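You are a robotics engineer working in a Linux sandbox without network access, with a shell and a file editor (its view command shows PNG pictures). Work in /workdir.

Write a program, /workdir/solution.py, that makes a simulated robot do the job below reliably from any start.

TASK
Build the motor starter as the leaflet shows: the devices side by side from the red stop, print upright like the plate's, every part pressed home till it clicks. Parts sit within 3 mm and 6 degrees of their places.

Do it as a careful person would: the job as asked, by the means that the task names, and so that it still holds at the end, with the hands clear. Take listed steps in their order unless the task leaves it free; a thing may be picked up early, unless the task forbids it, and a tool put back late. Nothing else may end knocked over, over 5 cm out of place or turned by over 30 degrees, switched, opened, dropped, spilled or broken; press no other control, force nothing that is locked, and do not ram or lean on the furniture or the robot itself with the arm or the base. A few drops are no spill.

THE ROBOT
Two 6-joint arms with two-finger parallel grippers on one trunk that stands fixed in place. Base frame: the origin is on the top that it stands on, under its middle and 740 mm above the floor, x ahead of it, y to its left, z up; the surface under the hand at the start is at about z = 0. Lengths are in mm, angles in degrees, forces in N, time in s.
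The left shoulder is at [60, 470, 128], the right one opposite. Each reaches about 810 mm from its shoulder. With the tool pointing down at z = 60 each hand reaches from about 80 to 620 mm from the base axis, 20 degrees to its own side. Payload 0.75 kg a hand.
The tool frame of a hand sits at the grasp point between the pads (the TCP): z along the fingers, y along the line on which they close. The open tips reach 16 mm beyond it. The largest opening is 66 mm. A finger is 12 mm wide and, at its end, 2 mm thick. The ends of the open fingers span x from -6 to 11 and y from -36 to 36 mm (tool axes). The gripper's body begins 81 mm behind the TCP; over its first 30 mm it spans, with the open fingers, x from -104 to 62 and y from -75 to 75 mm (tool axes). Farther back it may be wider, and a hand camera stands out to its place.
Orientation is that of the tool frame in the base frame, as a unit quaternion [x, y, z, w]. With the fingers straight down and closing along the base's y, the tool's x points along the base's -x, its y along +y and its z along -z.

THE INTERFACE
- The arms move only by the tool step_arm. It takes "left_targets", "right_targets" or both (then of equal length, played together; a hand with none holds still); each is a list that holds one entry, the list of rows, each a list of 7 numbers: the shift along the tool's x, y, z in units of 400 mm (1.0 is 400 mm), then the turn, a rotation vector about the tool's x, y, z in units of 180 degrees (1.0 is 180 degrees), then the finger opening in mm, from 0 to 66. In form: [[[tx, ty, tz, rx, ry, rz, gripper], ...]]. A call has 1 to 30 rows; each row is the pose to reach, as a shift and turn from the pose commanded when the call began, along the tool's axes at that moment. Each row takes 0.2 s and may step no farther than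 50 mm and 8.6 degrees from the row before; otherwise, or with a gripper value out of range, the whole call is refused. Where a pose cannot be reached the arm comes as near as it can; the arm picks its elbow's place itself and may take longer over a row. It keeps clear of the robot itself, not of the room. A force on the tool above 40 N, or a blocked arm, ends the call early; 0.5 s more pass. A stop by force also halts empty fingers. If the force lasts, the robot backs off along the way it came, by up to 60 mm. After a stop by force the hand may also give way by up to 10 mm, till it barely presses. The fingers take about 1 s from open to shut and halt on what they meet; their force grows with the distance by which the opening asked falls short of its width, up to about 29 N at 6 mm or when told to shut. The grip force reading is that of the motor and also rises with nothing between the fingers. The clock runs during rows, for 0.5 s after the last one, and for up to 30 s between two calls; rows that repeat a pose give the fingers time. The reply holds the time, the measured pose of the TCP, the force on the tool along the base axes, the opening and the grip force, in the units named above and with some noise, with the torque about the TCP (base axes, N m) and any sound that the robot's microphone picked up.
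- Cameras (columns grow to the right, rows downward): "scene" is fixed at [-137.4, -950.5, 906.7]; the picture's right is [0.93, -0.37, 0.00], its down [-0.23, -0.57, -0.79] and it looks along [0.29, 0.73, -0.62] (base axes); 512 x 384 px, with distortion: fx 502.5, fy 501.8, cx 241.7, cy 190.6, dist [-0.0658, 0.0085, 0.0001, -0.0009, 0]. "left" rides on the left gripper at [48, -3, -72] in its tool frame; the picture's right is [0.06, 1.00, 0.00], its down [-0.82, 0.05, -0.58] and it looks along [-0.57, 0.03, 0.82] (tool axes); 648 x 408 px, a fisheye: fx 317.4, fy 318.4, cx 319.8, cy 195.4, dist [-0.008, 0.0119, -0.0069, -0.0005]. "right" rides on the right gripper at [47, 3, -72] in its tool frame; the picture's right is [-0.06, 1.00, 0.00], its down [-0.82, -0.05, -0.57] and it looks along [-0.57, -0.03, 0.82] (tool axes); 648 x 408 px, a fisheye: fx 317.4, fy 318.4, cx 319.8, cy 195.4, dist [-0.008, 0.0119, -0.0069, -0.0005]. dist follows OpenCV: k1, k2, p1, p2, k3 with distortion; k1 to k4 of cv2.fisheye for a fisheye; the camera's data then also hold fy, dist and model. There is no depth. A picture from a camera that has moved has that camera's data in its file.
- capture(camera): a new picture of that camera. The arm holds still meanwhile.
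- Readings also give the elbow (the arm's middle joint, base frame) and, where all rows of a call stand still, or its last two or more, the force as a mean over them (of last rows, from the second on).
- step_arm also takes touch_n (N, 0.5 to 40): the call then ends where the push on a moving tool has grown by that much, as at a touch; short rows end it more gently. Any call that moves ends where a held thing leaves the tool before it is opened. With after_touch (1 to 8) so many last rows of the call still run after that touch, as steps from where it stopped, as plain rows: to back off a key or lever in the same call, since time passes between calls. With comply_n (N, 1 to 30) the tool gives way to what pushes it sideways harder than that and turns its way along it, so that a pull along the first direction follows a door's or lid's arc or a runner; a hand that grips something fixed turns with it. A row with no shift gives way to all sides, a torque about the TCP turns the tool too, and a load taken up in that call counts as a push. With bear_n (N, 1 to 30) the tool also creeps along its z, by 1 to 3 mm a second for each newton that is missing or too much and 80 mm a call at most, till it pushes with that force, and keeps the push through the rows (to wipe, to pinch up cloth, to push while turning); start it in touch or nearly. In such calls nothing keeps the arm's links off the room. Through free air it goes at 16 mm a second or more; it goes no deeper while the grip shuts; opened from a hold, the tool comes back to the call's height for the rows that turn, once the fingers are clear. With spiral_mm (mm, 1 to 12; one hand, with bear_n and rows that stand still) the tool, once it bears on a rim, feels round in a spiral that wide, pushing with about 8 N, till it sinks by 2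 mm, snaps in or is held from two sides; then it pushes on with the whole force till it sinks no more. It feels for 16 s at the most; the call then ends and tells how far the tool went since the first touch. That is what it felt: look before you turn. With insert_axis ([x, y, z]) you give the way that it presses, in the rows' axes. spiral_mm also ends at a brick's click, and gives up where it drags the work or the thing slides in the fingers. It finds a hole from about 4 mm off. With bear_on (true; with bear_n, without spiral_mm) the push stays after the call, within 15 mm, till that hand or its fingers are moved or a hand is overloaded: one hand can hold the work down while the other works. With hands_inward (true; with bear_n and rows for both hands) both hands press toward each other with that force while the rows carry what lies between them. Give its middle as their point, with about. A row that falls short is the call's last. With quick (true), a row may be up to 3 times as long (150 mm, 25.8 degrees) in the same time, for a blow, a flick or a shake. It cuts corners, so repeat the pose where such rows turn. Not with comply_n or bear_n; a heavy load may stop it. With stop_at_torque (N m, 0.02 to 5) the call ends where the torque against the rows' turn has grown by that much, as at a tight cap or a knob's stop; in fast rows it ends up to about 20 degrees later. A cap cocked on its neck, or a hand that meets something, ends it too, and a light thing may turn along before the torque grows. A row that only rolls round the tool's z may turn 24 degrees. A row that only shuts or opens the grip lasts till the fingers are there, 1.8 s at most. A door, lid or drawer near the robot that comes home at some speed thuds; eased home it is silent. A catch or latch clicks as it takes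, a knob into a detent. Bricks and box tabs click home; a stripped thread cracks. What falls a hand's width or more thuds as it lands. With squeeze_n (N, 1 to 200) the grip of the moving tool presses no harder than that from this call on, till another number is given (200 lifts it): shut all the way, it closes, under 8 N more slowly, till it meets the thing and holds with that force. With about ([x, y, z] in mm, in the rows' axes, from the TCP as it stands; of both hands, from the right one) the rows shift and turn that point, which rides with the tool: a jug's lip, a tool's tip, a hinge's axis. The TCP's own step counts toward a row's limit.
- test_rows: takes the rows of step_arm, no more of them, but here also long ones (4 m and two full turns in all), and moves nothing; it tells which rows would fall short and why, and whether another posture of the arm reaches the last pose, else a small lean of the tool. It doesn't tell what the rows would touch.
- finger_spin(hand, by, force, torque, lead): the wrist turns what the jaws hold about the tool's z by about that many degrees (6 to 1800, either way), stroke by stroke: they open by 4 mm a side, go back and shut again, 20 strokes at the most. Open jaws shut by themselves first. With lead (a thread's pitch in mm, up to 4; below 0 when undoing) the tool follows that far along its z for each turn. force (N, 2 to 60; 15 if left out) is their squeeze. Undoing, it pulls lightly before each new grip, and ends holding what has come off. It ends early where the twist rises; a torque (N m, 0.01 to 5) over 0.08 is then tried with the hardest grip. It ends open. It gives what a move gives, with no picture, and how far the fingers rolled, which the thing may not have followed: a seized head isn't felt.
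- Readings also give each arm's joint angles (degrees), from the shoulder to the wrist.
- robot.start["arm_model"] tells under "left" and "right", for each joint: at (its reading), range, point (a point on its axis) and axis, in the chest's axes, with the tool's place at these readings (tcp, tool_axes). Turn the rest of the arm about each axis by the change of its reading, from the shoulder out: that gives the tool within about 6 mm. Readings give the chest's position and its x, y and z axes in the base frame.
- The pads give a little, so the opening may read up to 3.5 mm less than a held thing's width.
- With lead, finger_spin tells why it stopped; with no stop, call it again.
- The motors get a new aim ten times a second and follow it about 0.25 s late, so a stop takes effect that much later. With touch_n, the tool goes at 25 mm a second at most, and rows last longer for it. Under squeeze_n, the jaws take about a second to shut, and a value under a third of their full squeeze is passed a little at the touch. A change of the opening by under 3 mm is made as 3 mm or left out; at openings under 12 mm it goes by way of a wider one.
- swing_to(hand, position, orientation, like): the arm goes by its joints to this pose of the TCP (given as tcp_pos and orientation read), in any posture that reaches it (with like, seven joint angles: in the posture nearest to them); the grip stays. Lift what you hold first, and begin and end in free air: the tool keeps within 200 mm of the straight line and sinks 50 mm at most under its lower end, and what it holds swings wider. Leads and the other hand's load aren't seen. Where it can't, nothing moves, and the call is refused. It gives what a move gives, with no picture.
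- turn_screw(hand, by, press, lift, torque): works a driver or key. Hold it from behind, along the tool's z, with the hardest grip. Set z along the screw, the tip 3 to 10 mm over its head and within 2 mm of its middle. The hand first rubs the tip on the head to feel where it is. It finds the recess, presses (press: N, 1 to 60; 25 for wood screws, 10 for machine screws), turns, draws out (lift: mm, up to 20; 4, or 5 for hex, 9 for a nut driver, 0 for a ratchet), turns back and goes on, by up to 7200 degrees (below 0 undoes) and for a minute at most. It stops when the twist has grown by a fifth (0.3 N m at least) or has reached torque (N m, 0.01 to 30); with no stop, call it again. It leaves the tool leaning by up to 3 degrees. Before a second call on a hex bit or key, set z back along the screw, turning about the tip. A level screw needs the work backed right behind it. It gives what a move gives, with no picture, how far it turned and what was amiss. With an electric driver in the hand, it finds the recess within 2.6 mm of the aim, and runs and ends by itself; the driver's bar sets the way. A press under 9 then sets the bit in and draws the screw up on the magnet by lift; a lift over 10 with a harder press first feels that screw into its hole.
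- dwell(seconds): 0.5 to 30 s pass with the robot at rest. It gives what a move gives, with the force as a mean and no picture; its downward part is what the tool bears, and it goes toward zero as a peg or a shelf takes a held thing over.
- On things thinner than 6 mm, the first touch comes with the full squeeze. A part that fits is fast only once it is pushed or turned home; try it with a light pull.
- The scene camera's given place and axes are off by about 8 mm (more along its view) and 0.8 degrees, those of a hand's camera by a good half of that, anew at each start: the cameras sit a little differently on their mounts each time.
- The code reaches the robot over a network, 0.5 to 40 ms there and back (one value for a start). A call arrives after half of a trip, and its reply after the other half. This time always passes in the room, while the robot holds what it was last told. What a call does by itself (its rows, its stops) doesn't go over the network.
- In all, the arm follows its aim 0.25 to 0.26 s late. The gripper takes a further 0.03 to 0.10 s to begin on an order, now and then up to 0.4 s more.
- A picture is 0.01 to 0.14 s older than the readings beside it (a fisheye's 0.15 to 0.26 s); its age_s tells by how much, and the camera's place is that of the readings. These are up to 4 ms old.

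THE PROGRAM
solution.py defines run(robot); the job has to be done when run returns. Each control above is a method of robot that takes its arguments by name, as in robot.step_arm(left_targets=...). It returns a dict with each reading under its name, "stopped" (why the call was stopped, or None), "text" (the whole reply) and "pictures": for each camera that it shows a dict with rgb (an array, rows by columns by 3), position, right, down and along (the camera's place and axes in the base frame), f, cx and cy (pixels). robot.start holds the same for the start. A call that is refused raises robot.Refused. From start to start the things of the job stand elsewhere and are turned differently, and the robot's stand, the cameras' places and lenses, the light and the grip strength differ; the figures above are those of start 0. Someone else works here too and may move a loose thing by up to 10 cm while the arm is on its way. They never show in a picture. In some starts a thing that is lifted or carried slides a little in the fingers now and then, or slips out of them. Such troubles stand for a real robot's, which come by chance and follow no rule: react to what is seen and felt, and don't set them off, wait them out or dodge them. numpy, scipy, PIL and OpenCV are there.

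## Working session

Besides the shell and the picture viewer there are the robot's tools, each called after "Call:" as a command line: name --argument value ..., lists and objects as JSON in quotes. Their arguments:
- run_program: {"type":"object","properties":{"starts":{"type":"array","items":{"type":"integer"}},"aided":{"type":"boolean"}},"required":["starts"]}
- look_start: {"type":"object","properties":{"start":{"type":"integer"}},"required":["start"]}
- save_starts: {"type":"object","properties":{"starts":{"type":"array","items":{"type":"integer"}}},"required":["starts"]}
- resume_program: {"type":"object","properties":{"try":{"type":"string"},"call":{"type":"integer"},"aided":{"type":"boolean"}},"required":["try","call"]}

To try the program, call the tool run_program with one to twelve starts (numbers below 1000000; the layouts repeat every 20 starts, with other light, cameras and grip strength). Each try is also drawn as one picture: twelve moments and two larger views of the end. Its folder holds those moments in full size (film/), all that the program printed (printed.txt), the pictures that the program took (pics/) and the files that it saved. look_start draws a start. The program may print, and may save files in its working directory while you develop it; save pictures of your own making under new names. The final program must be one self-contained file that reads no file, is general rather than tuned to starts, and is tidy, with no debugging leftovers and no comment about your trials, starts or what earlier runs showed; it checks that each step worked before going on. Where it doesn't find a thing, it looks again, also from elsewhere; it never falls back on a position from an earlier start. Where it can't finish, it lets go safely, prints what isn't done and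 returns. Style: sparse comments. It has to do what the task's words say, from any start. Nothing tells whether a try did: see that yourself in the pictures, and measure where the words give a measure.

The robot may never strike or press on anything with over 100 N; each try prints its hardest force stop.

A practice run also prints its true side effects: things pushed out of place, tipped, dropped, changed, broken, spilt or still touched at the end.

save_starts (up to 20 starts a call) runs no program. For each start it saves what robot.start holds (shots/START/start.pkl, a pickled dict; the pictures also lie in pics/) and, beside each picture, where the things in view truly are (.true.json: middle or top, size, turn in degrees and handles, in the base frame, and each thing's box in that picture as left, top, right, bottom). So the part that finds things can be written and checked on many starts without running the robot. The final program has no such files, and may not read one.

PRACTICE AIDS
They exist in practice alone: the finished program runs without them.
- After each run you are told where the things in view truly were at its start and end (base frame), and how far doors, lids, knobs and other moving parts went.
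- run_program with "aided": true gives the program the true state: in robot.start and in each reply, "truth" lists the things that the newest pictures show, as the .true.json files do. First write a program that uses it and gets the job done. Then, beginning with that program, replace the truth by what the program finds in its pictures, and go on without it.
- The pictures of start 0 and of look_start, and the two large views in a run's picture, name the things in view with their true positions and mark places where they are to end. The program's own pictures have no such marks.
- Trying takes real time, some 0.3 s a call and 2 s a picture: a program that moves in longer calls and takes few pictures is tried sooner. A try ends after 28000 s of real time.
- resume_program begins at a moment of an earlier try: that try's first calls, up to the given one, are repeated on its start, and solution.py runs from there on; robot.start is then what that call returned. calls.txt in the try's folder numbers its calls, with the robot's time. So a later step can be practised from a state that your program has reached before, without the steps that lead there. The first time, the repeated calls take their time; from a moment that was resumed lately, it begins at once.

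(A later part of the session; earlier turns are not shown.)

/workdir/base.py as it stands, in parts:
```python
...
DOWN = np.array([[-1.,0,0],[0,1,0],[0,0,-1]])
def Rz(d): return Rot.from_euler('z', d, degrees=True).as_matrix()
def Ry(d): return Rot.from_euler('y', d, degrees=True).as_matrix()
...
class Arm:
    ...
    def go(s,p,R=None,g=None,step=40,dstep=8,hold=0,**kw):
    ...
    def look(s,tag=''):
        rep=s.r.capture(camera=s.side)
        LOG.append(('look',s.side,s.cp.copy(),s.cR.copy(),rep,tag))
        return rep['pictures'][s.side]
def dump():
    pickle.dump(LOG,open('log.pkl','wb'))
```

View /workdir/tmp/left.png

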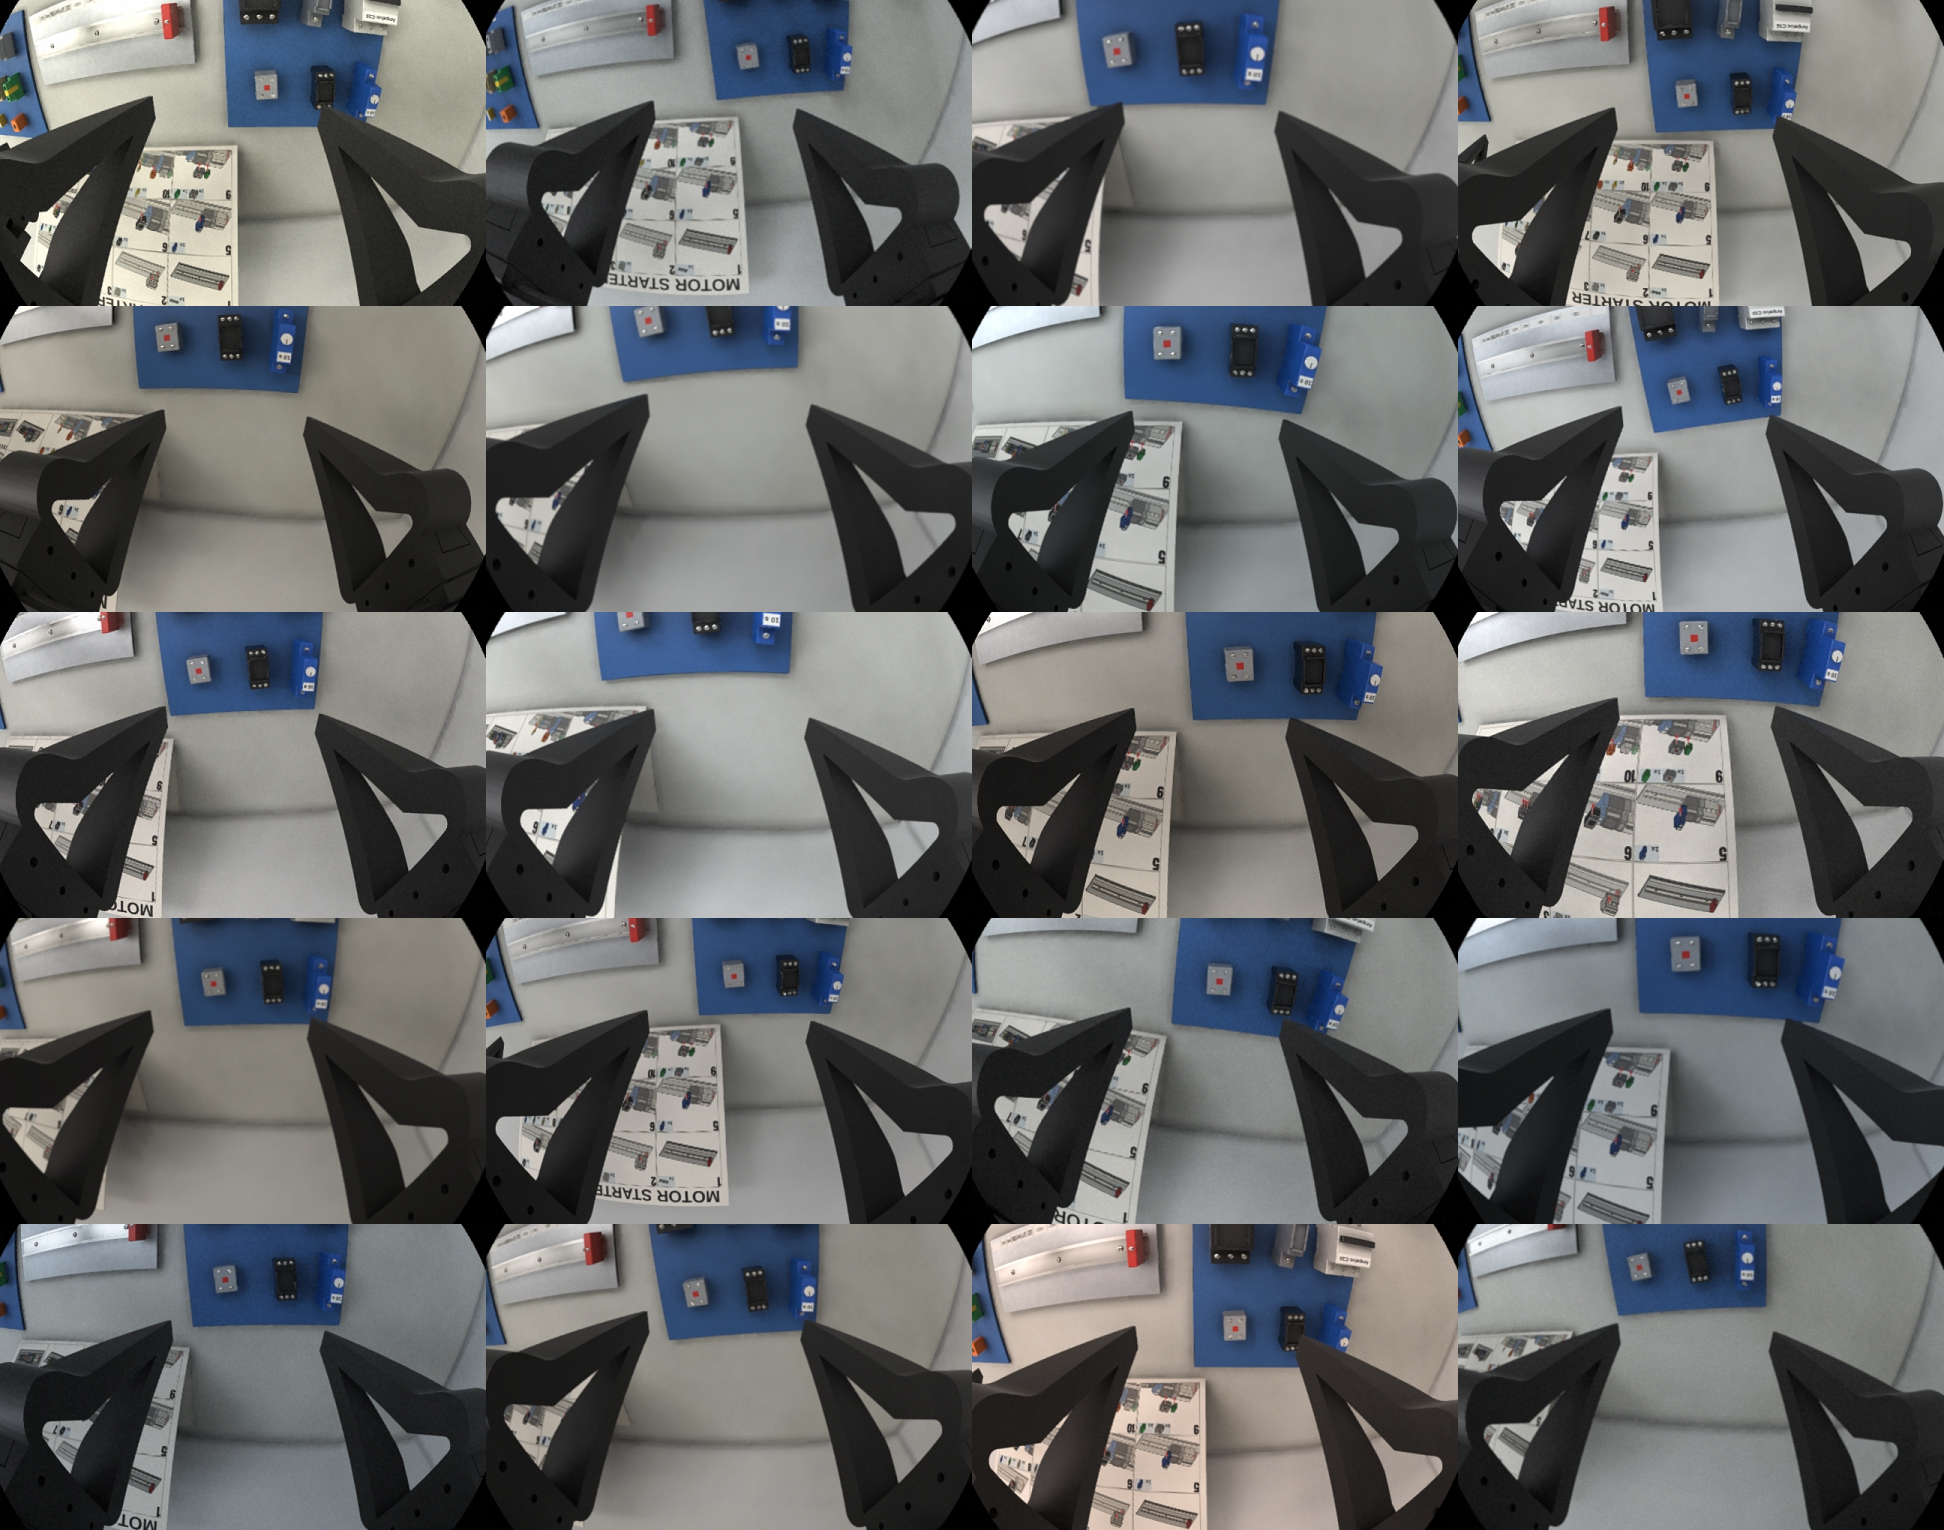

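```bash
cd /workdir; cat > e2.py <<'EOF'
def run(robot):
    L=Arm(robot,'left'); R=Arm(robot,'right')
    t0=time.time()
    def view(A,target,yaw,tilt,dist,zmin,tag):
        Rt=Rz(yaw)@Ry(tilt)@DOWN
        d=np.array([-np.sin(np.radians(24)),0,np.cos(np.radians(24))])
        while True:
            p=np.array(target)-Rt@d*dist-Rt@np.array([48,0,-72])
            if p[2]>=zmin: break
            dist+=5
        if abs(Rot.from_matrix(A.cR.T@Rt).magnitude())>0.3 and A.cp[2]<150:
            A.go(A.cp+[0,0,150-A.cp[2]])
            A.go([p[0],p[1],max(150,p[2])],Rt)
        rep=A.go(p,Rt,hold=1)
        print(tag,p.round(),A.p,rep['stopped'],[k for k in rep if 'reach' in k])
        A.look(tag)
    L.go([250,330,220],DOWN); R.go([250,-300,220],DOWN)
    for yaw,tilt in [(0,24),(0,-12),(-90,-15),(90,-15),(90,24)]:
        for n,t in [('br',(243,337,50)),('fh',(248,262,50)),('co',(253,191,50)),('ax',(382,213,20)),('so',(376,295,30)),('ti',(372,357,50))]:
            view(L,t,yaw,tilt,110,112,f'{n}_{yaw}_{tilt}')
    for yaw,tilt in [(0,24),(90,0)]:
        for y in (100,30,-50):
            view(L,(270,y,15),yaw,tilt,150,112 if y>60 else 70,f'plL{y}_{yaw}_{tilt}')
        L.go([270,100,160])
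    L.go([250,330,220],DOWN)
    for yaw,tilt in [(0,24),(0,-12),(-90,-15),(90,-15),(90,24)]:
        for n,t in [('g',(210,-296,35)),('bl',(205,-401,35)),('fc',(292,-363,20)),('es',(297,-275,30)),('or',(379,-282,25)),('ym',(375,-367,20))]:
            view(R,t,yaw,tilt,110,85,f'{n}_{yaw}_{tilt}')
    R.go([270,-200,160])
    for yaw,tilt in [(90,0),(0,24),(0,-12),(-90,0)]:
        for y in (-140,-60,20,100):
            view(R,(270,y,15),yaw,tilt,120,112 if y>60 else 70,f'plR{y}_{yaw}_{tilt}')
        R.go([270,-100,160])
    print(time.time()-t0)
    dump()
EOF
cat base.py e2.py > solution.py
```

```text
(no output)
```

Call:
run_program --starts '[3]' --aided true

```text
start 3: the program ran to its end; ended at 158 s after 192 calls; force stops 0; side effects: none; picture: runs/003_start3/film.png
truly, at the start (base frame, mm): circuit breaker middle [243.0, 337.0, 44.0], turned -83.0 degrees; fuse holder middle [248.0, 262.0, 43.0], turned -90.0 degrees; rail contactor middle [253.0, 191.0, 42.0], turned -84.0 degrees; blue timer middle [372.0, 357.0, 42.0], turned -88.0 degrees; relay socket middle [376.0, 295.0, 27.0], turned -81.0 degrees; grey terminal middle [213.0, -244.0, 31.0], turned -90.0 degrees; grey terminal middle [210.0, -296.0, 31.0], turned -97.0 degrees; grey terminal middle [208.0, -347.0, 31.0], turned -91.0 degrees; blue terminal middle [205.0, -401.0, 31.0], turned -95.0 degrees; earth terminal middle [298.0, -248.0, 31.0], turned -88.0 degrees; end stop middle [295.0, -303.0, 27.0], turned -90.0 degrees; fuse carrier middle [292.0, -363.0, 19.0], turned -89.0 degrees; auxiliary block middle [382.0, 213.0, 20.0], turned -82.0 degrees; orange relay middle [379.0, -282.0, 25.0], turned -89.0 degrees; yellow marker middle [375.0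, -367.0, 19.0], turned -89.0 degrees; mounting plate middle [270.0, -25.0, 24.0], turned -90.0 degrees
truly, at the end (base frame, mm): circuit breaker middle [243.0, 337.0, 44.0], turned -83.0 degrees; fuse holder middle [248.0, 262.0, 43.0], turned -90.0 degrees; rail contactor middle [253.0, 191.0, 42.0], turned -84.0 degrees; blue timer middle [372.0, 357.0, 42.0], turned -88.0 degrees; relay socket middle [376.0, 295.0, 27.0], turned -81.0 degrees; grey terminal middle [213.0, -265.0, 14.0], turned 83.0 degrees; grey terminal middle [208.0, -322.0, 14.0], turned 83.0 degrees; grey terminal middle [208.0, -374.0, 14.0], turned 90.0 degrees; blue terminal middle [203.0, -434.0, 14.0], turned 86.0 degrees; earth terminal middle [298.0, -248.0, 31.0], turned -88.0 degrees; end stop middle [295.0, -303.0, 27.0], turned -90.0 degrees; fuse carrier middle [292.0, -363.0, 19.0], turned -89.0 degrees; auxiliary block middle [382.0, 213.0, 20.0], turned -82.0 degrees; orange relay middle [379.0, -282.0, 25.0], turned -89.0 degrees; yellow marker middle [375.0, -367.0, 19.0], turned -89.0 degrees; mounting plate middle [270.0, -25.0, 24.0], turned -90.0 degrees
.4   89.1] None []
fc_0_-12 [ 260. -363.   89.] [ 254.7 -364.1   87.7] None []
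es_0_-12 [ 274. -275.   87.] [ 270.4 -277.4   86.7] None []
or_0_-12 [ 353. -282.   86.] [ 348.6 -281.6   86.9] None []
ym_0_-12 [ 343. -367.   89.] [ 343.8 -364.5   87.2] None []
g_-90_-15 [ 210. -273.   87.] [ 210.6 -270.9   91. ] None []
bl_-90_-15 [ 205. -378.   87.] [ 204.3 -374.1   87.7] None []
fc_-90_-15 [ 292. -327.   87.] [ 287.3 -328.6   85.6] None []
es_-90_-15 [ 297. -249.   86.] [ 295.6 -252.7   85.5] None []
or_-90_-15 [ 379. -249.   88.] [ 378.7 -247.8   89.6] None []
ym_-90_-15 [ 375. -331.   87.] [ 374.7 -327.1   84.8] None []
g_90_-15 [ 210. -319.   87.] [ 210.7 -318.    89.8] None []
bl_90_-15 [ 205. -424.   87.] [ 205.5 -407.1   85.7] None ['right hand out of reach, approached as far as the arm can']
fc_90_-15 [ 292. -399.   87.] [ 288.  -385.8   84.4] None []
es_90_-15 [ 297. -301.   86.] [ 291.1 -289.7   86. ] None []
or_90_-15 [ 379. -315.   88.] [ 374.2 -300.    88.4] None []
ym_90_-15 [ 375. -403.   87.] [ 373.7 -386.6   83.9] None []
g_90_24 [ 210. -281.   90.] [ 211.2 -264.5   93.5] None []
bl_90_24 [ 205. -386.   90.] [ 205.9 -369.3   90.2] None []
fc_90_24 [ 292. -348.   90.] [ 288.8 -334.2   89.9] None []
es_90_24 [ 297. -260.   90.] [ 297.2 -248.8   91.1] None []
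or_90_24 [ 379. -267.   90.] [ 377.1 -253.2   90.8] None []
ym_90_24 [ 375. -352.   90.] [ 374.3 -335.1   88.3] None []
plR-140_90_0 [ 270. -149.   71.] [ 268.8 -133.7   75. ] None []
plR-60_90_0 [270. -69.  71.] [271.1 -56.6  75.7] None []
plR20_90_0 [270.  11.  71.] [269.9  23.   74.4] None []
plR100_90_0 [270.  73. 112.] [272.3  69.6 107.8] None ['right hand out of reach, approached as far as the arm can']
plR-140_0_24 [ 285. -140.   75.] [ 284.9 -140.4   71.3] None []
plR-60_0_24 [285. -60.  75.] [286.4 -65.8  67.6] None []
plR20_0_24 [285.  20.  75.] [285.7  17.3  67.6] None []
plR100_0_24 [285. 100. 115.] [286.9  36.6  77.5] None ['right hand out of reach, approached as far as the arm can']
plR-140_0_-12 [ 247. -140.   72.] [ 248.3 -202.6   32.2] None []
plR-60_0_-12 [247. -60.  72.] [ 247.2 -125.9   33.2] None []
plR20_0_-12 [247.  20.  72.] [249.7 -45.5  34. ] None []
plR100_0_-12 [217. 100. 112.] [221.2  33.6  73.1] None []
plR-140_-90_0 [ 270. -131.   71.] [ 269.4 -191.4   35.2] None []
plR-60_-90_0 [270. -51.  71.] [ 268.3 -115.    33.2] None []
plR20_-90_0 [270.  29.  71.] [269.4 -35.6  33.4] None []
plR100_-90_0 [270. 127. 112.] [271.8  63.8  75.5] None []
247.08815670013428
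```

```bash
cd /workdir; head -45 runs/003_start3/printed.txt; cat > sheet.py <<'EOF'
import cv2,numpy as np,pickle,sys
def looks(run):
    log=pickle.load(open(f'{run}/log.pkl','rb'))
    return [l for l in log if l[0]=='look']
def sheet(ims,cols,out,labels=None):
    ims=[i.copy() for i in ims]
    if labels:
        for i,l in zip(ims,labels): cv2.putText(i,str(l),(5,16),0,0.55,(0,255,255),1,cv2.LINE_AA)
    while len(ims)%cols: ims.append(np.zeros_like(ims[0]))
    cv2.imwrite(out,np.vstack([np.hstack(ims[r:r+cols]) for r in range(0,len(ims),cols)]))
if __name__=='__main__':
    ls=looks(sys.argv[1]); idx=eval(sys.argv[2])
    idx=[i for i in idx if i<len(ls)]
    sheet([np.ascontiguousarray(ls[i][4]['pictures'][ls[i][1]]['rgb'][...,::-1]) for i in idx],3,sys.argv[3],[f'{i} {ls[i][5]}' for i in idx])
EOF
python3 sheet.py runs/003_start3 "range(0,12)" tmp/a.png; python3 sheet.py runs/003_start3 "range(12,24)" tmp/b.png
```

```text
br_0_24 [258. 337. 115.] [257.3 334.9 117.4] None []
fh_0_24 [263. 262. 115.] [261.8 264.6 115.1] None []
co_0_24 [268. 191. 115.] [267.9 193.3 116.3] None []
ax_0_24 [397. 213. 115.] [395.4 211.7 114.9] None []
so_0_24 [391. 295. 115.] [391.6 290.4 108.8] None []
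ti_0_24 [387. 357. 115.] [387.5 351.9 109.3] None []
br_0_-12 [214. 337. 115.] [215.5 337.8 117.6] None []
fh_0_-12 [219. 262. 115.] [219.2 267.5 112.9] None []
co_0_-12 [224. 191. 115.] [224.8 194.5 113.5] None []
ax_0_-12 [332. 213. 113.] [329.1 215.9 113. ] None []
so_0_-12 [332. 295. 115.] [330.2 294.2 114. ] None []
ti_0_-12 [343. 357. 115.] [342.1 354.9 114.9] None []
br_-90_-15 [243. 370. 113.] [243.9 368.3 116.2] None []
fh_-90_-15 [248. 295. 113.] [245.4 298.3 112.5] None []
co_-90_-15 [253. 224. 113.] [252.9 226.7 112. ] None []
ax_-90_-15 [382. 271. 114.] [379.  270.1 115.6] None []
so_-90_-15 [376. 343. 113.] [378.8 340.7 111.4] None []
ti_-90_-15 [372. 390. 113.] [374.1 385.5 110.5] None []
br_90_-15 [243. 304. 113.] [245.4 302.6 118.2] None []
fh_90_-15 [248. 229. 113.] [248.6 231.6 114.1] None []
co_90_-15 [253. 158. 113.] [254.3 162.8 114.3] None []
ax_90_-15 [382. 155. 114.] [380.3 156.6 115.1] None []
so_90_-15 [376. 247. 113.] [377.1 244.8 109.5] None []
ti_90_-15 [372. 324. 113.] [372.4 323.  110.9] None []
br_90_24 [243. 352. 115.] [244.3 349.9 117.2] None []
fh_90_24 [248. 277. 115.] [246.1 278.6 116. ] None []
co_90_24 [253. 206. 115.] [253.2 209.2 116.2] None []
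ax_90_24 [382. 228. 115.] [380.2 228.  116.3] None []
so_90_24 [376. 310. 115.] [377.8 306.1 113.7] None []
ti_90_24 [372. 372. 115.] [373.5 368.7 112.8] None []
plL100_0_24 [285. 100. 115.] [287.6  99.1 117.6] None []
plL30_0_24 [285.  30.  80.] [286.6  32.2  80.1] None []
plL-50_0_24 [285. -50.  80.] [289.  -31.3  79.7] None ['left hand out of reach, approached as far as the arm can']
plL100_90_0 [270.  73. 112.] [271.1  92.5 112.8] None []
plL30_90_0 [270.  17.  80.] [271.2  36.7  79.6] None []
plL-50_90_0 [270. -63.  80.] [272.2 -45.2  78.3] None []
g_0_24 [ 225. -296.   90.] [ 225.2 -294.2   93.9] None []
bl_0_24 [ 220. -401.   90.] [ 219.1 -396.7   89. ] None []
fc_0_24 [ 307. -363.   90.] [ 302.5 -365.4   88.2] None []
es_0_24 [ 312. -275.   90.] [ 309.3 -274.    91.8] None []
or_0_24 [ 394. -282.   90.] [ 391.2 -280.3   91.4] None []
ym_0_24 [ 390. -367.   90.] [ 389.9 -362.1   84.9] None []
g_0_-12 [ 190. -296.   88.] [ 190.  -297.    91.4] None []
bl_0_-12 [ 185. -401.   88.] [ 184.6 -397.4   89.1] None []
fc_0_-12 [ 260. -363.   89.] [ 254.7 -364.1   87.7] None []
```

View /workdir/tmp/a.png

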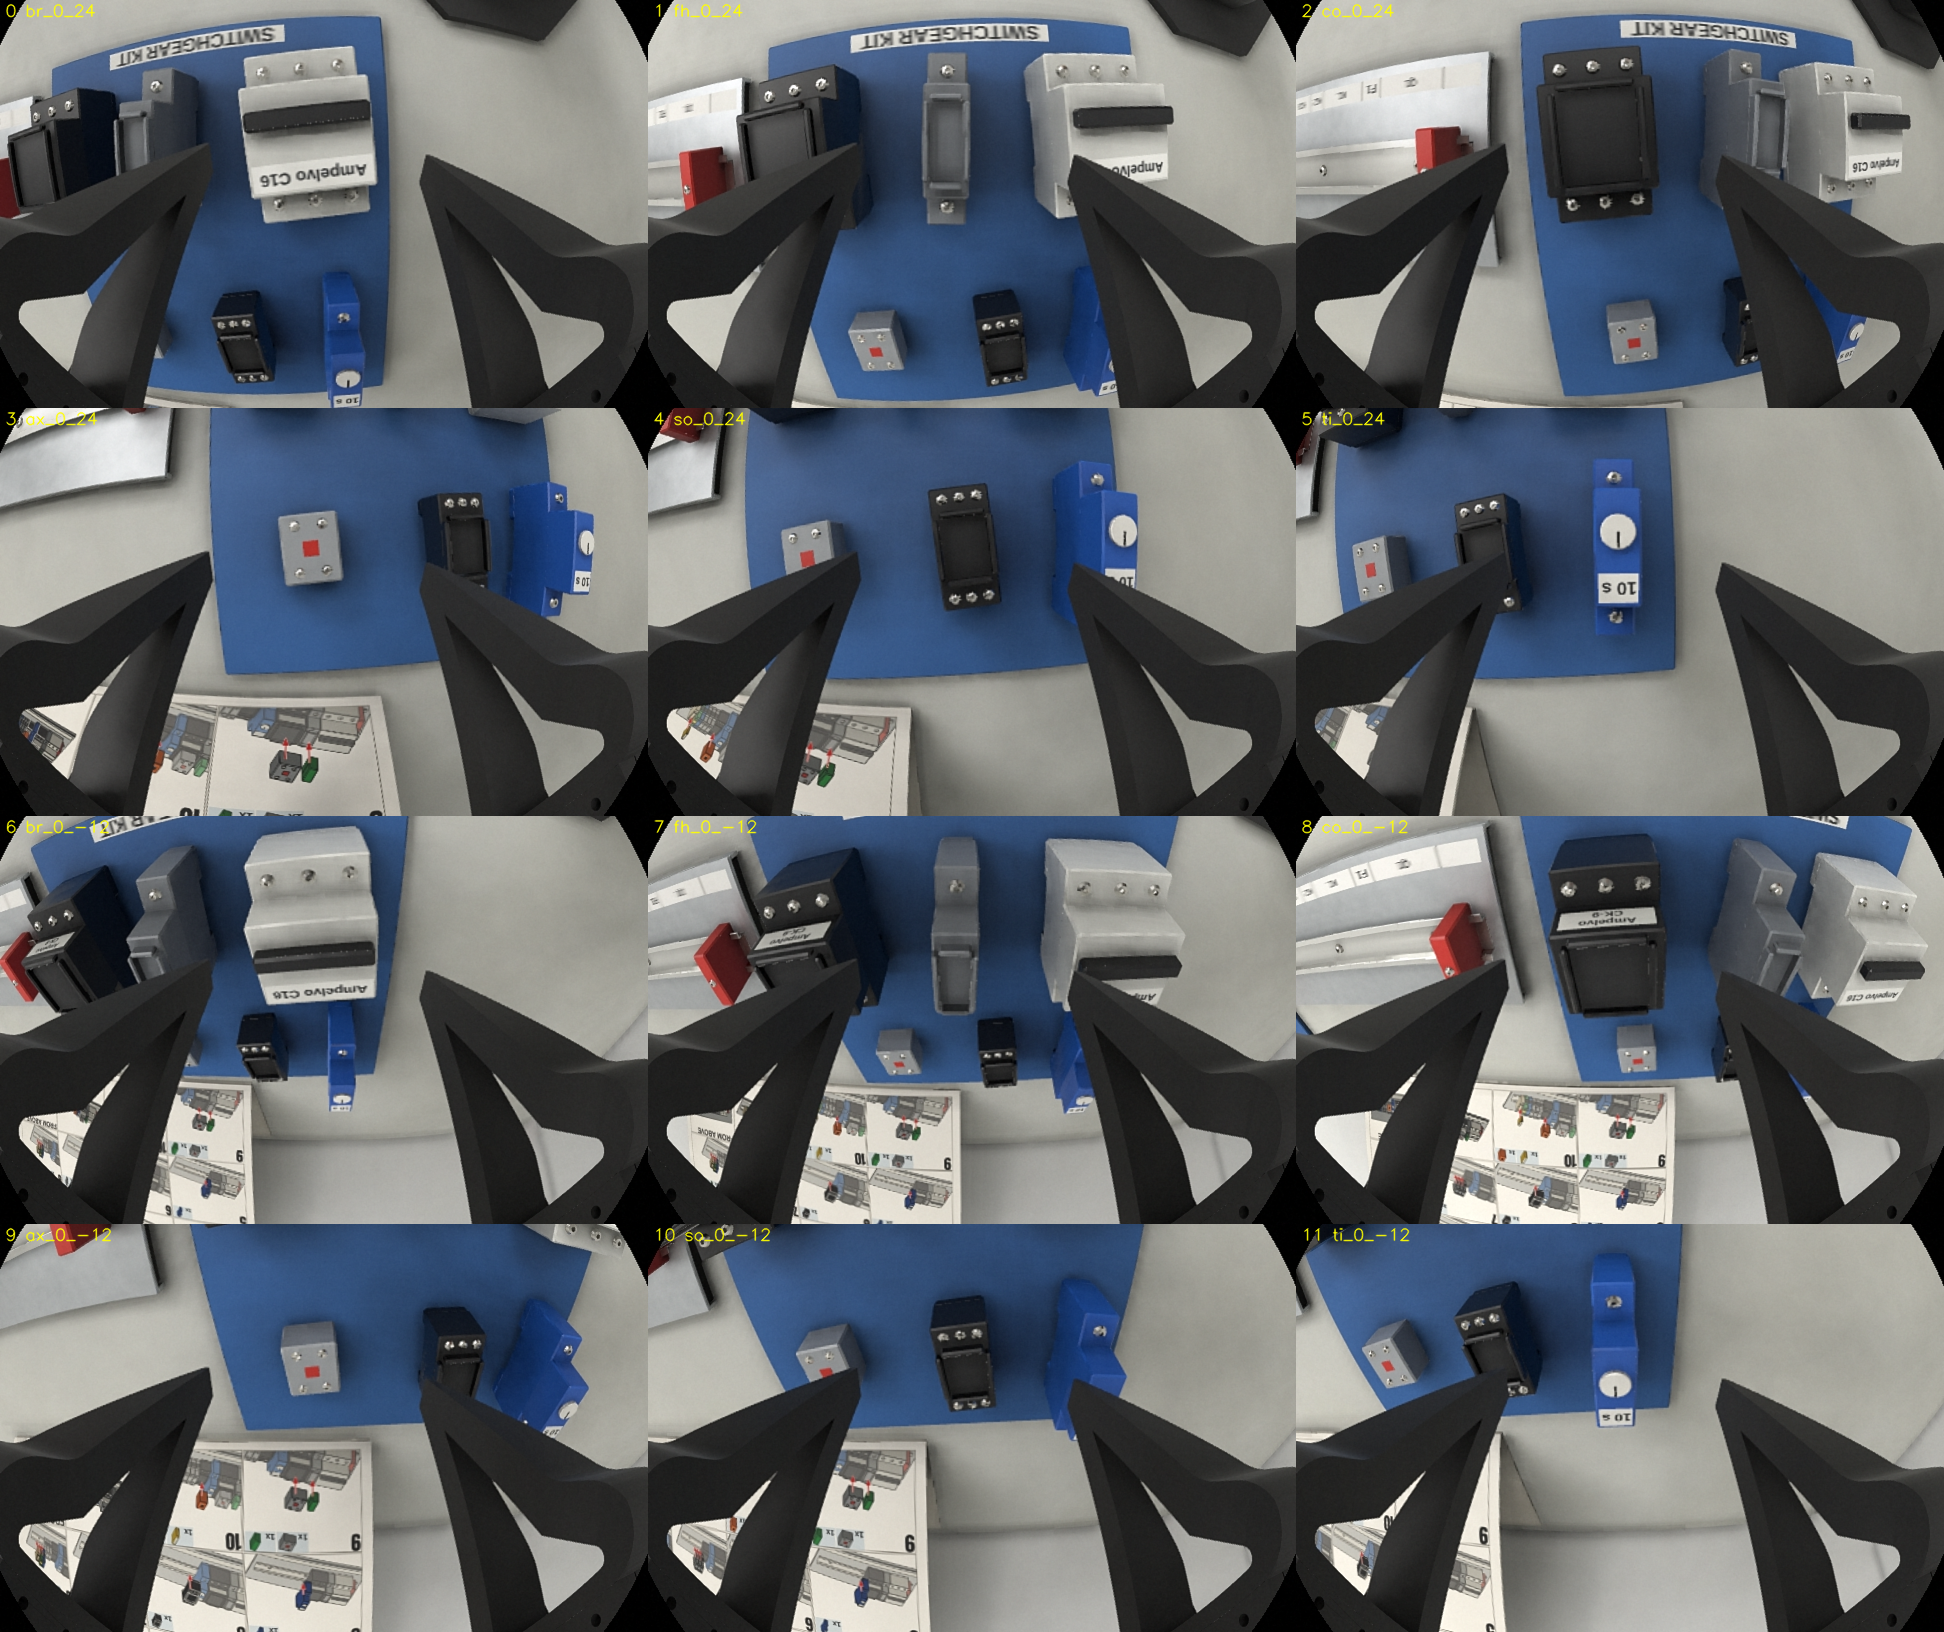

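View /workdir/tmp/b.png

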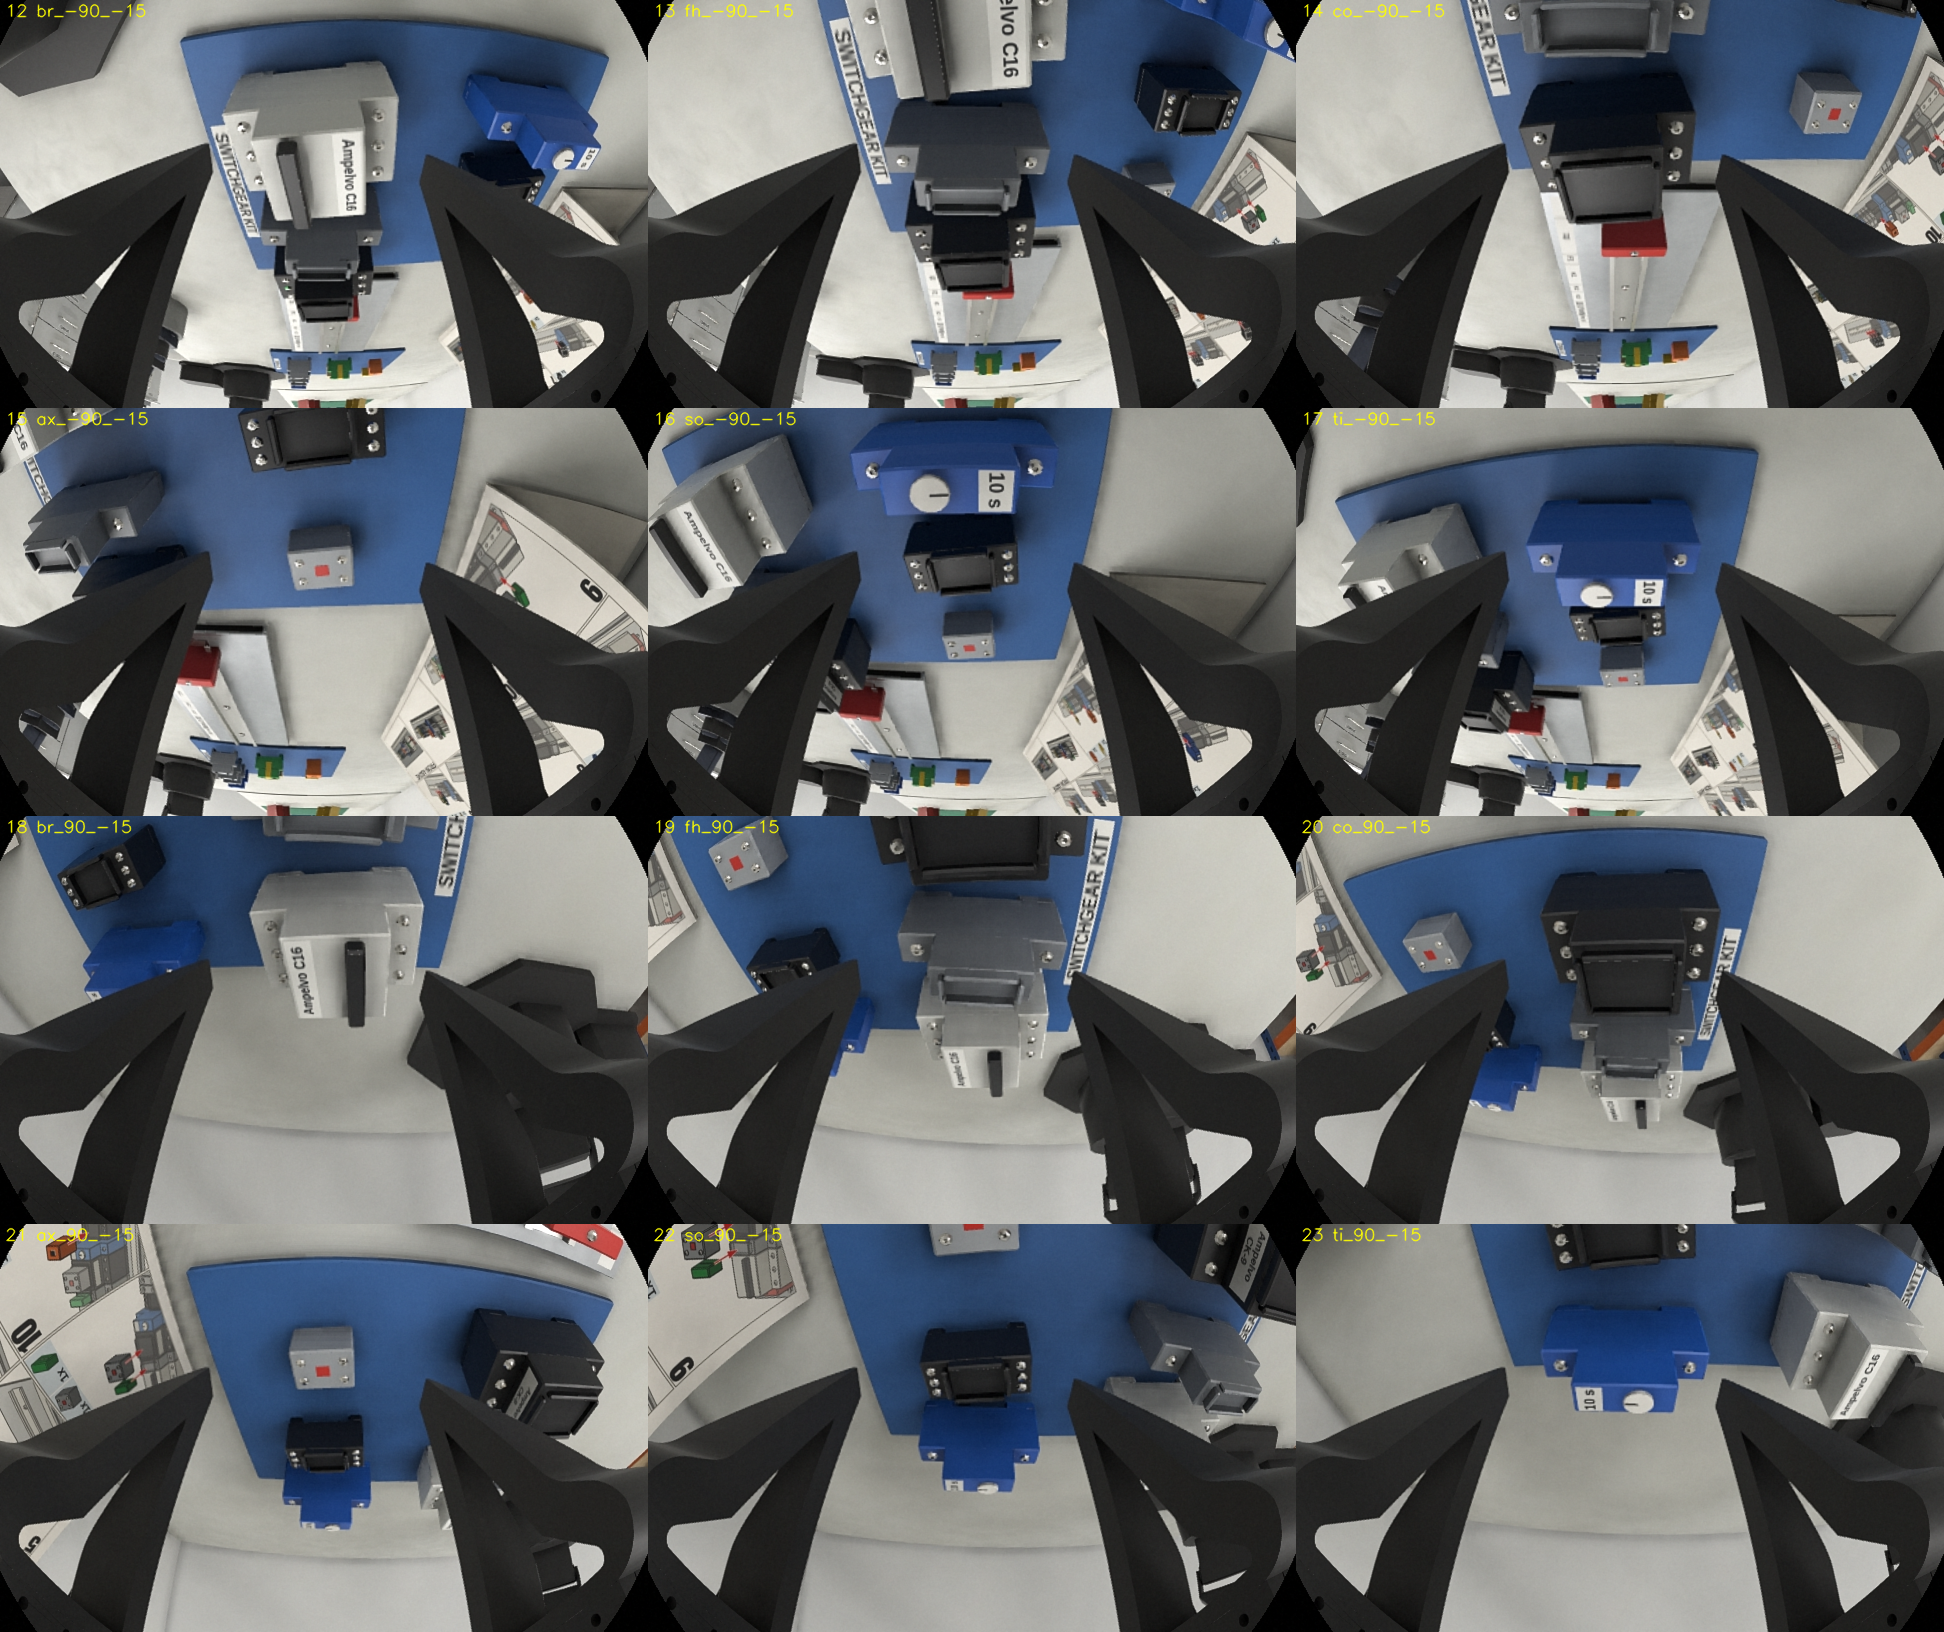

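```bash
cd /workdir; python3 sheet.py runs/003_start3 "[36,37,38,39,40,41,42,45,46,48,51,53]" tmp/a.png; python3 sheet.py runs/003_start3 "[54,57,33,34,66,67,68,70,71,74,75,79]" tmp/b.png
```

```text
(no output)
```

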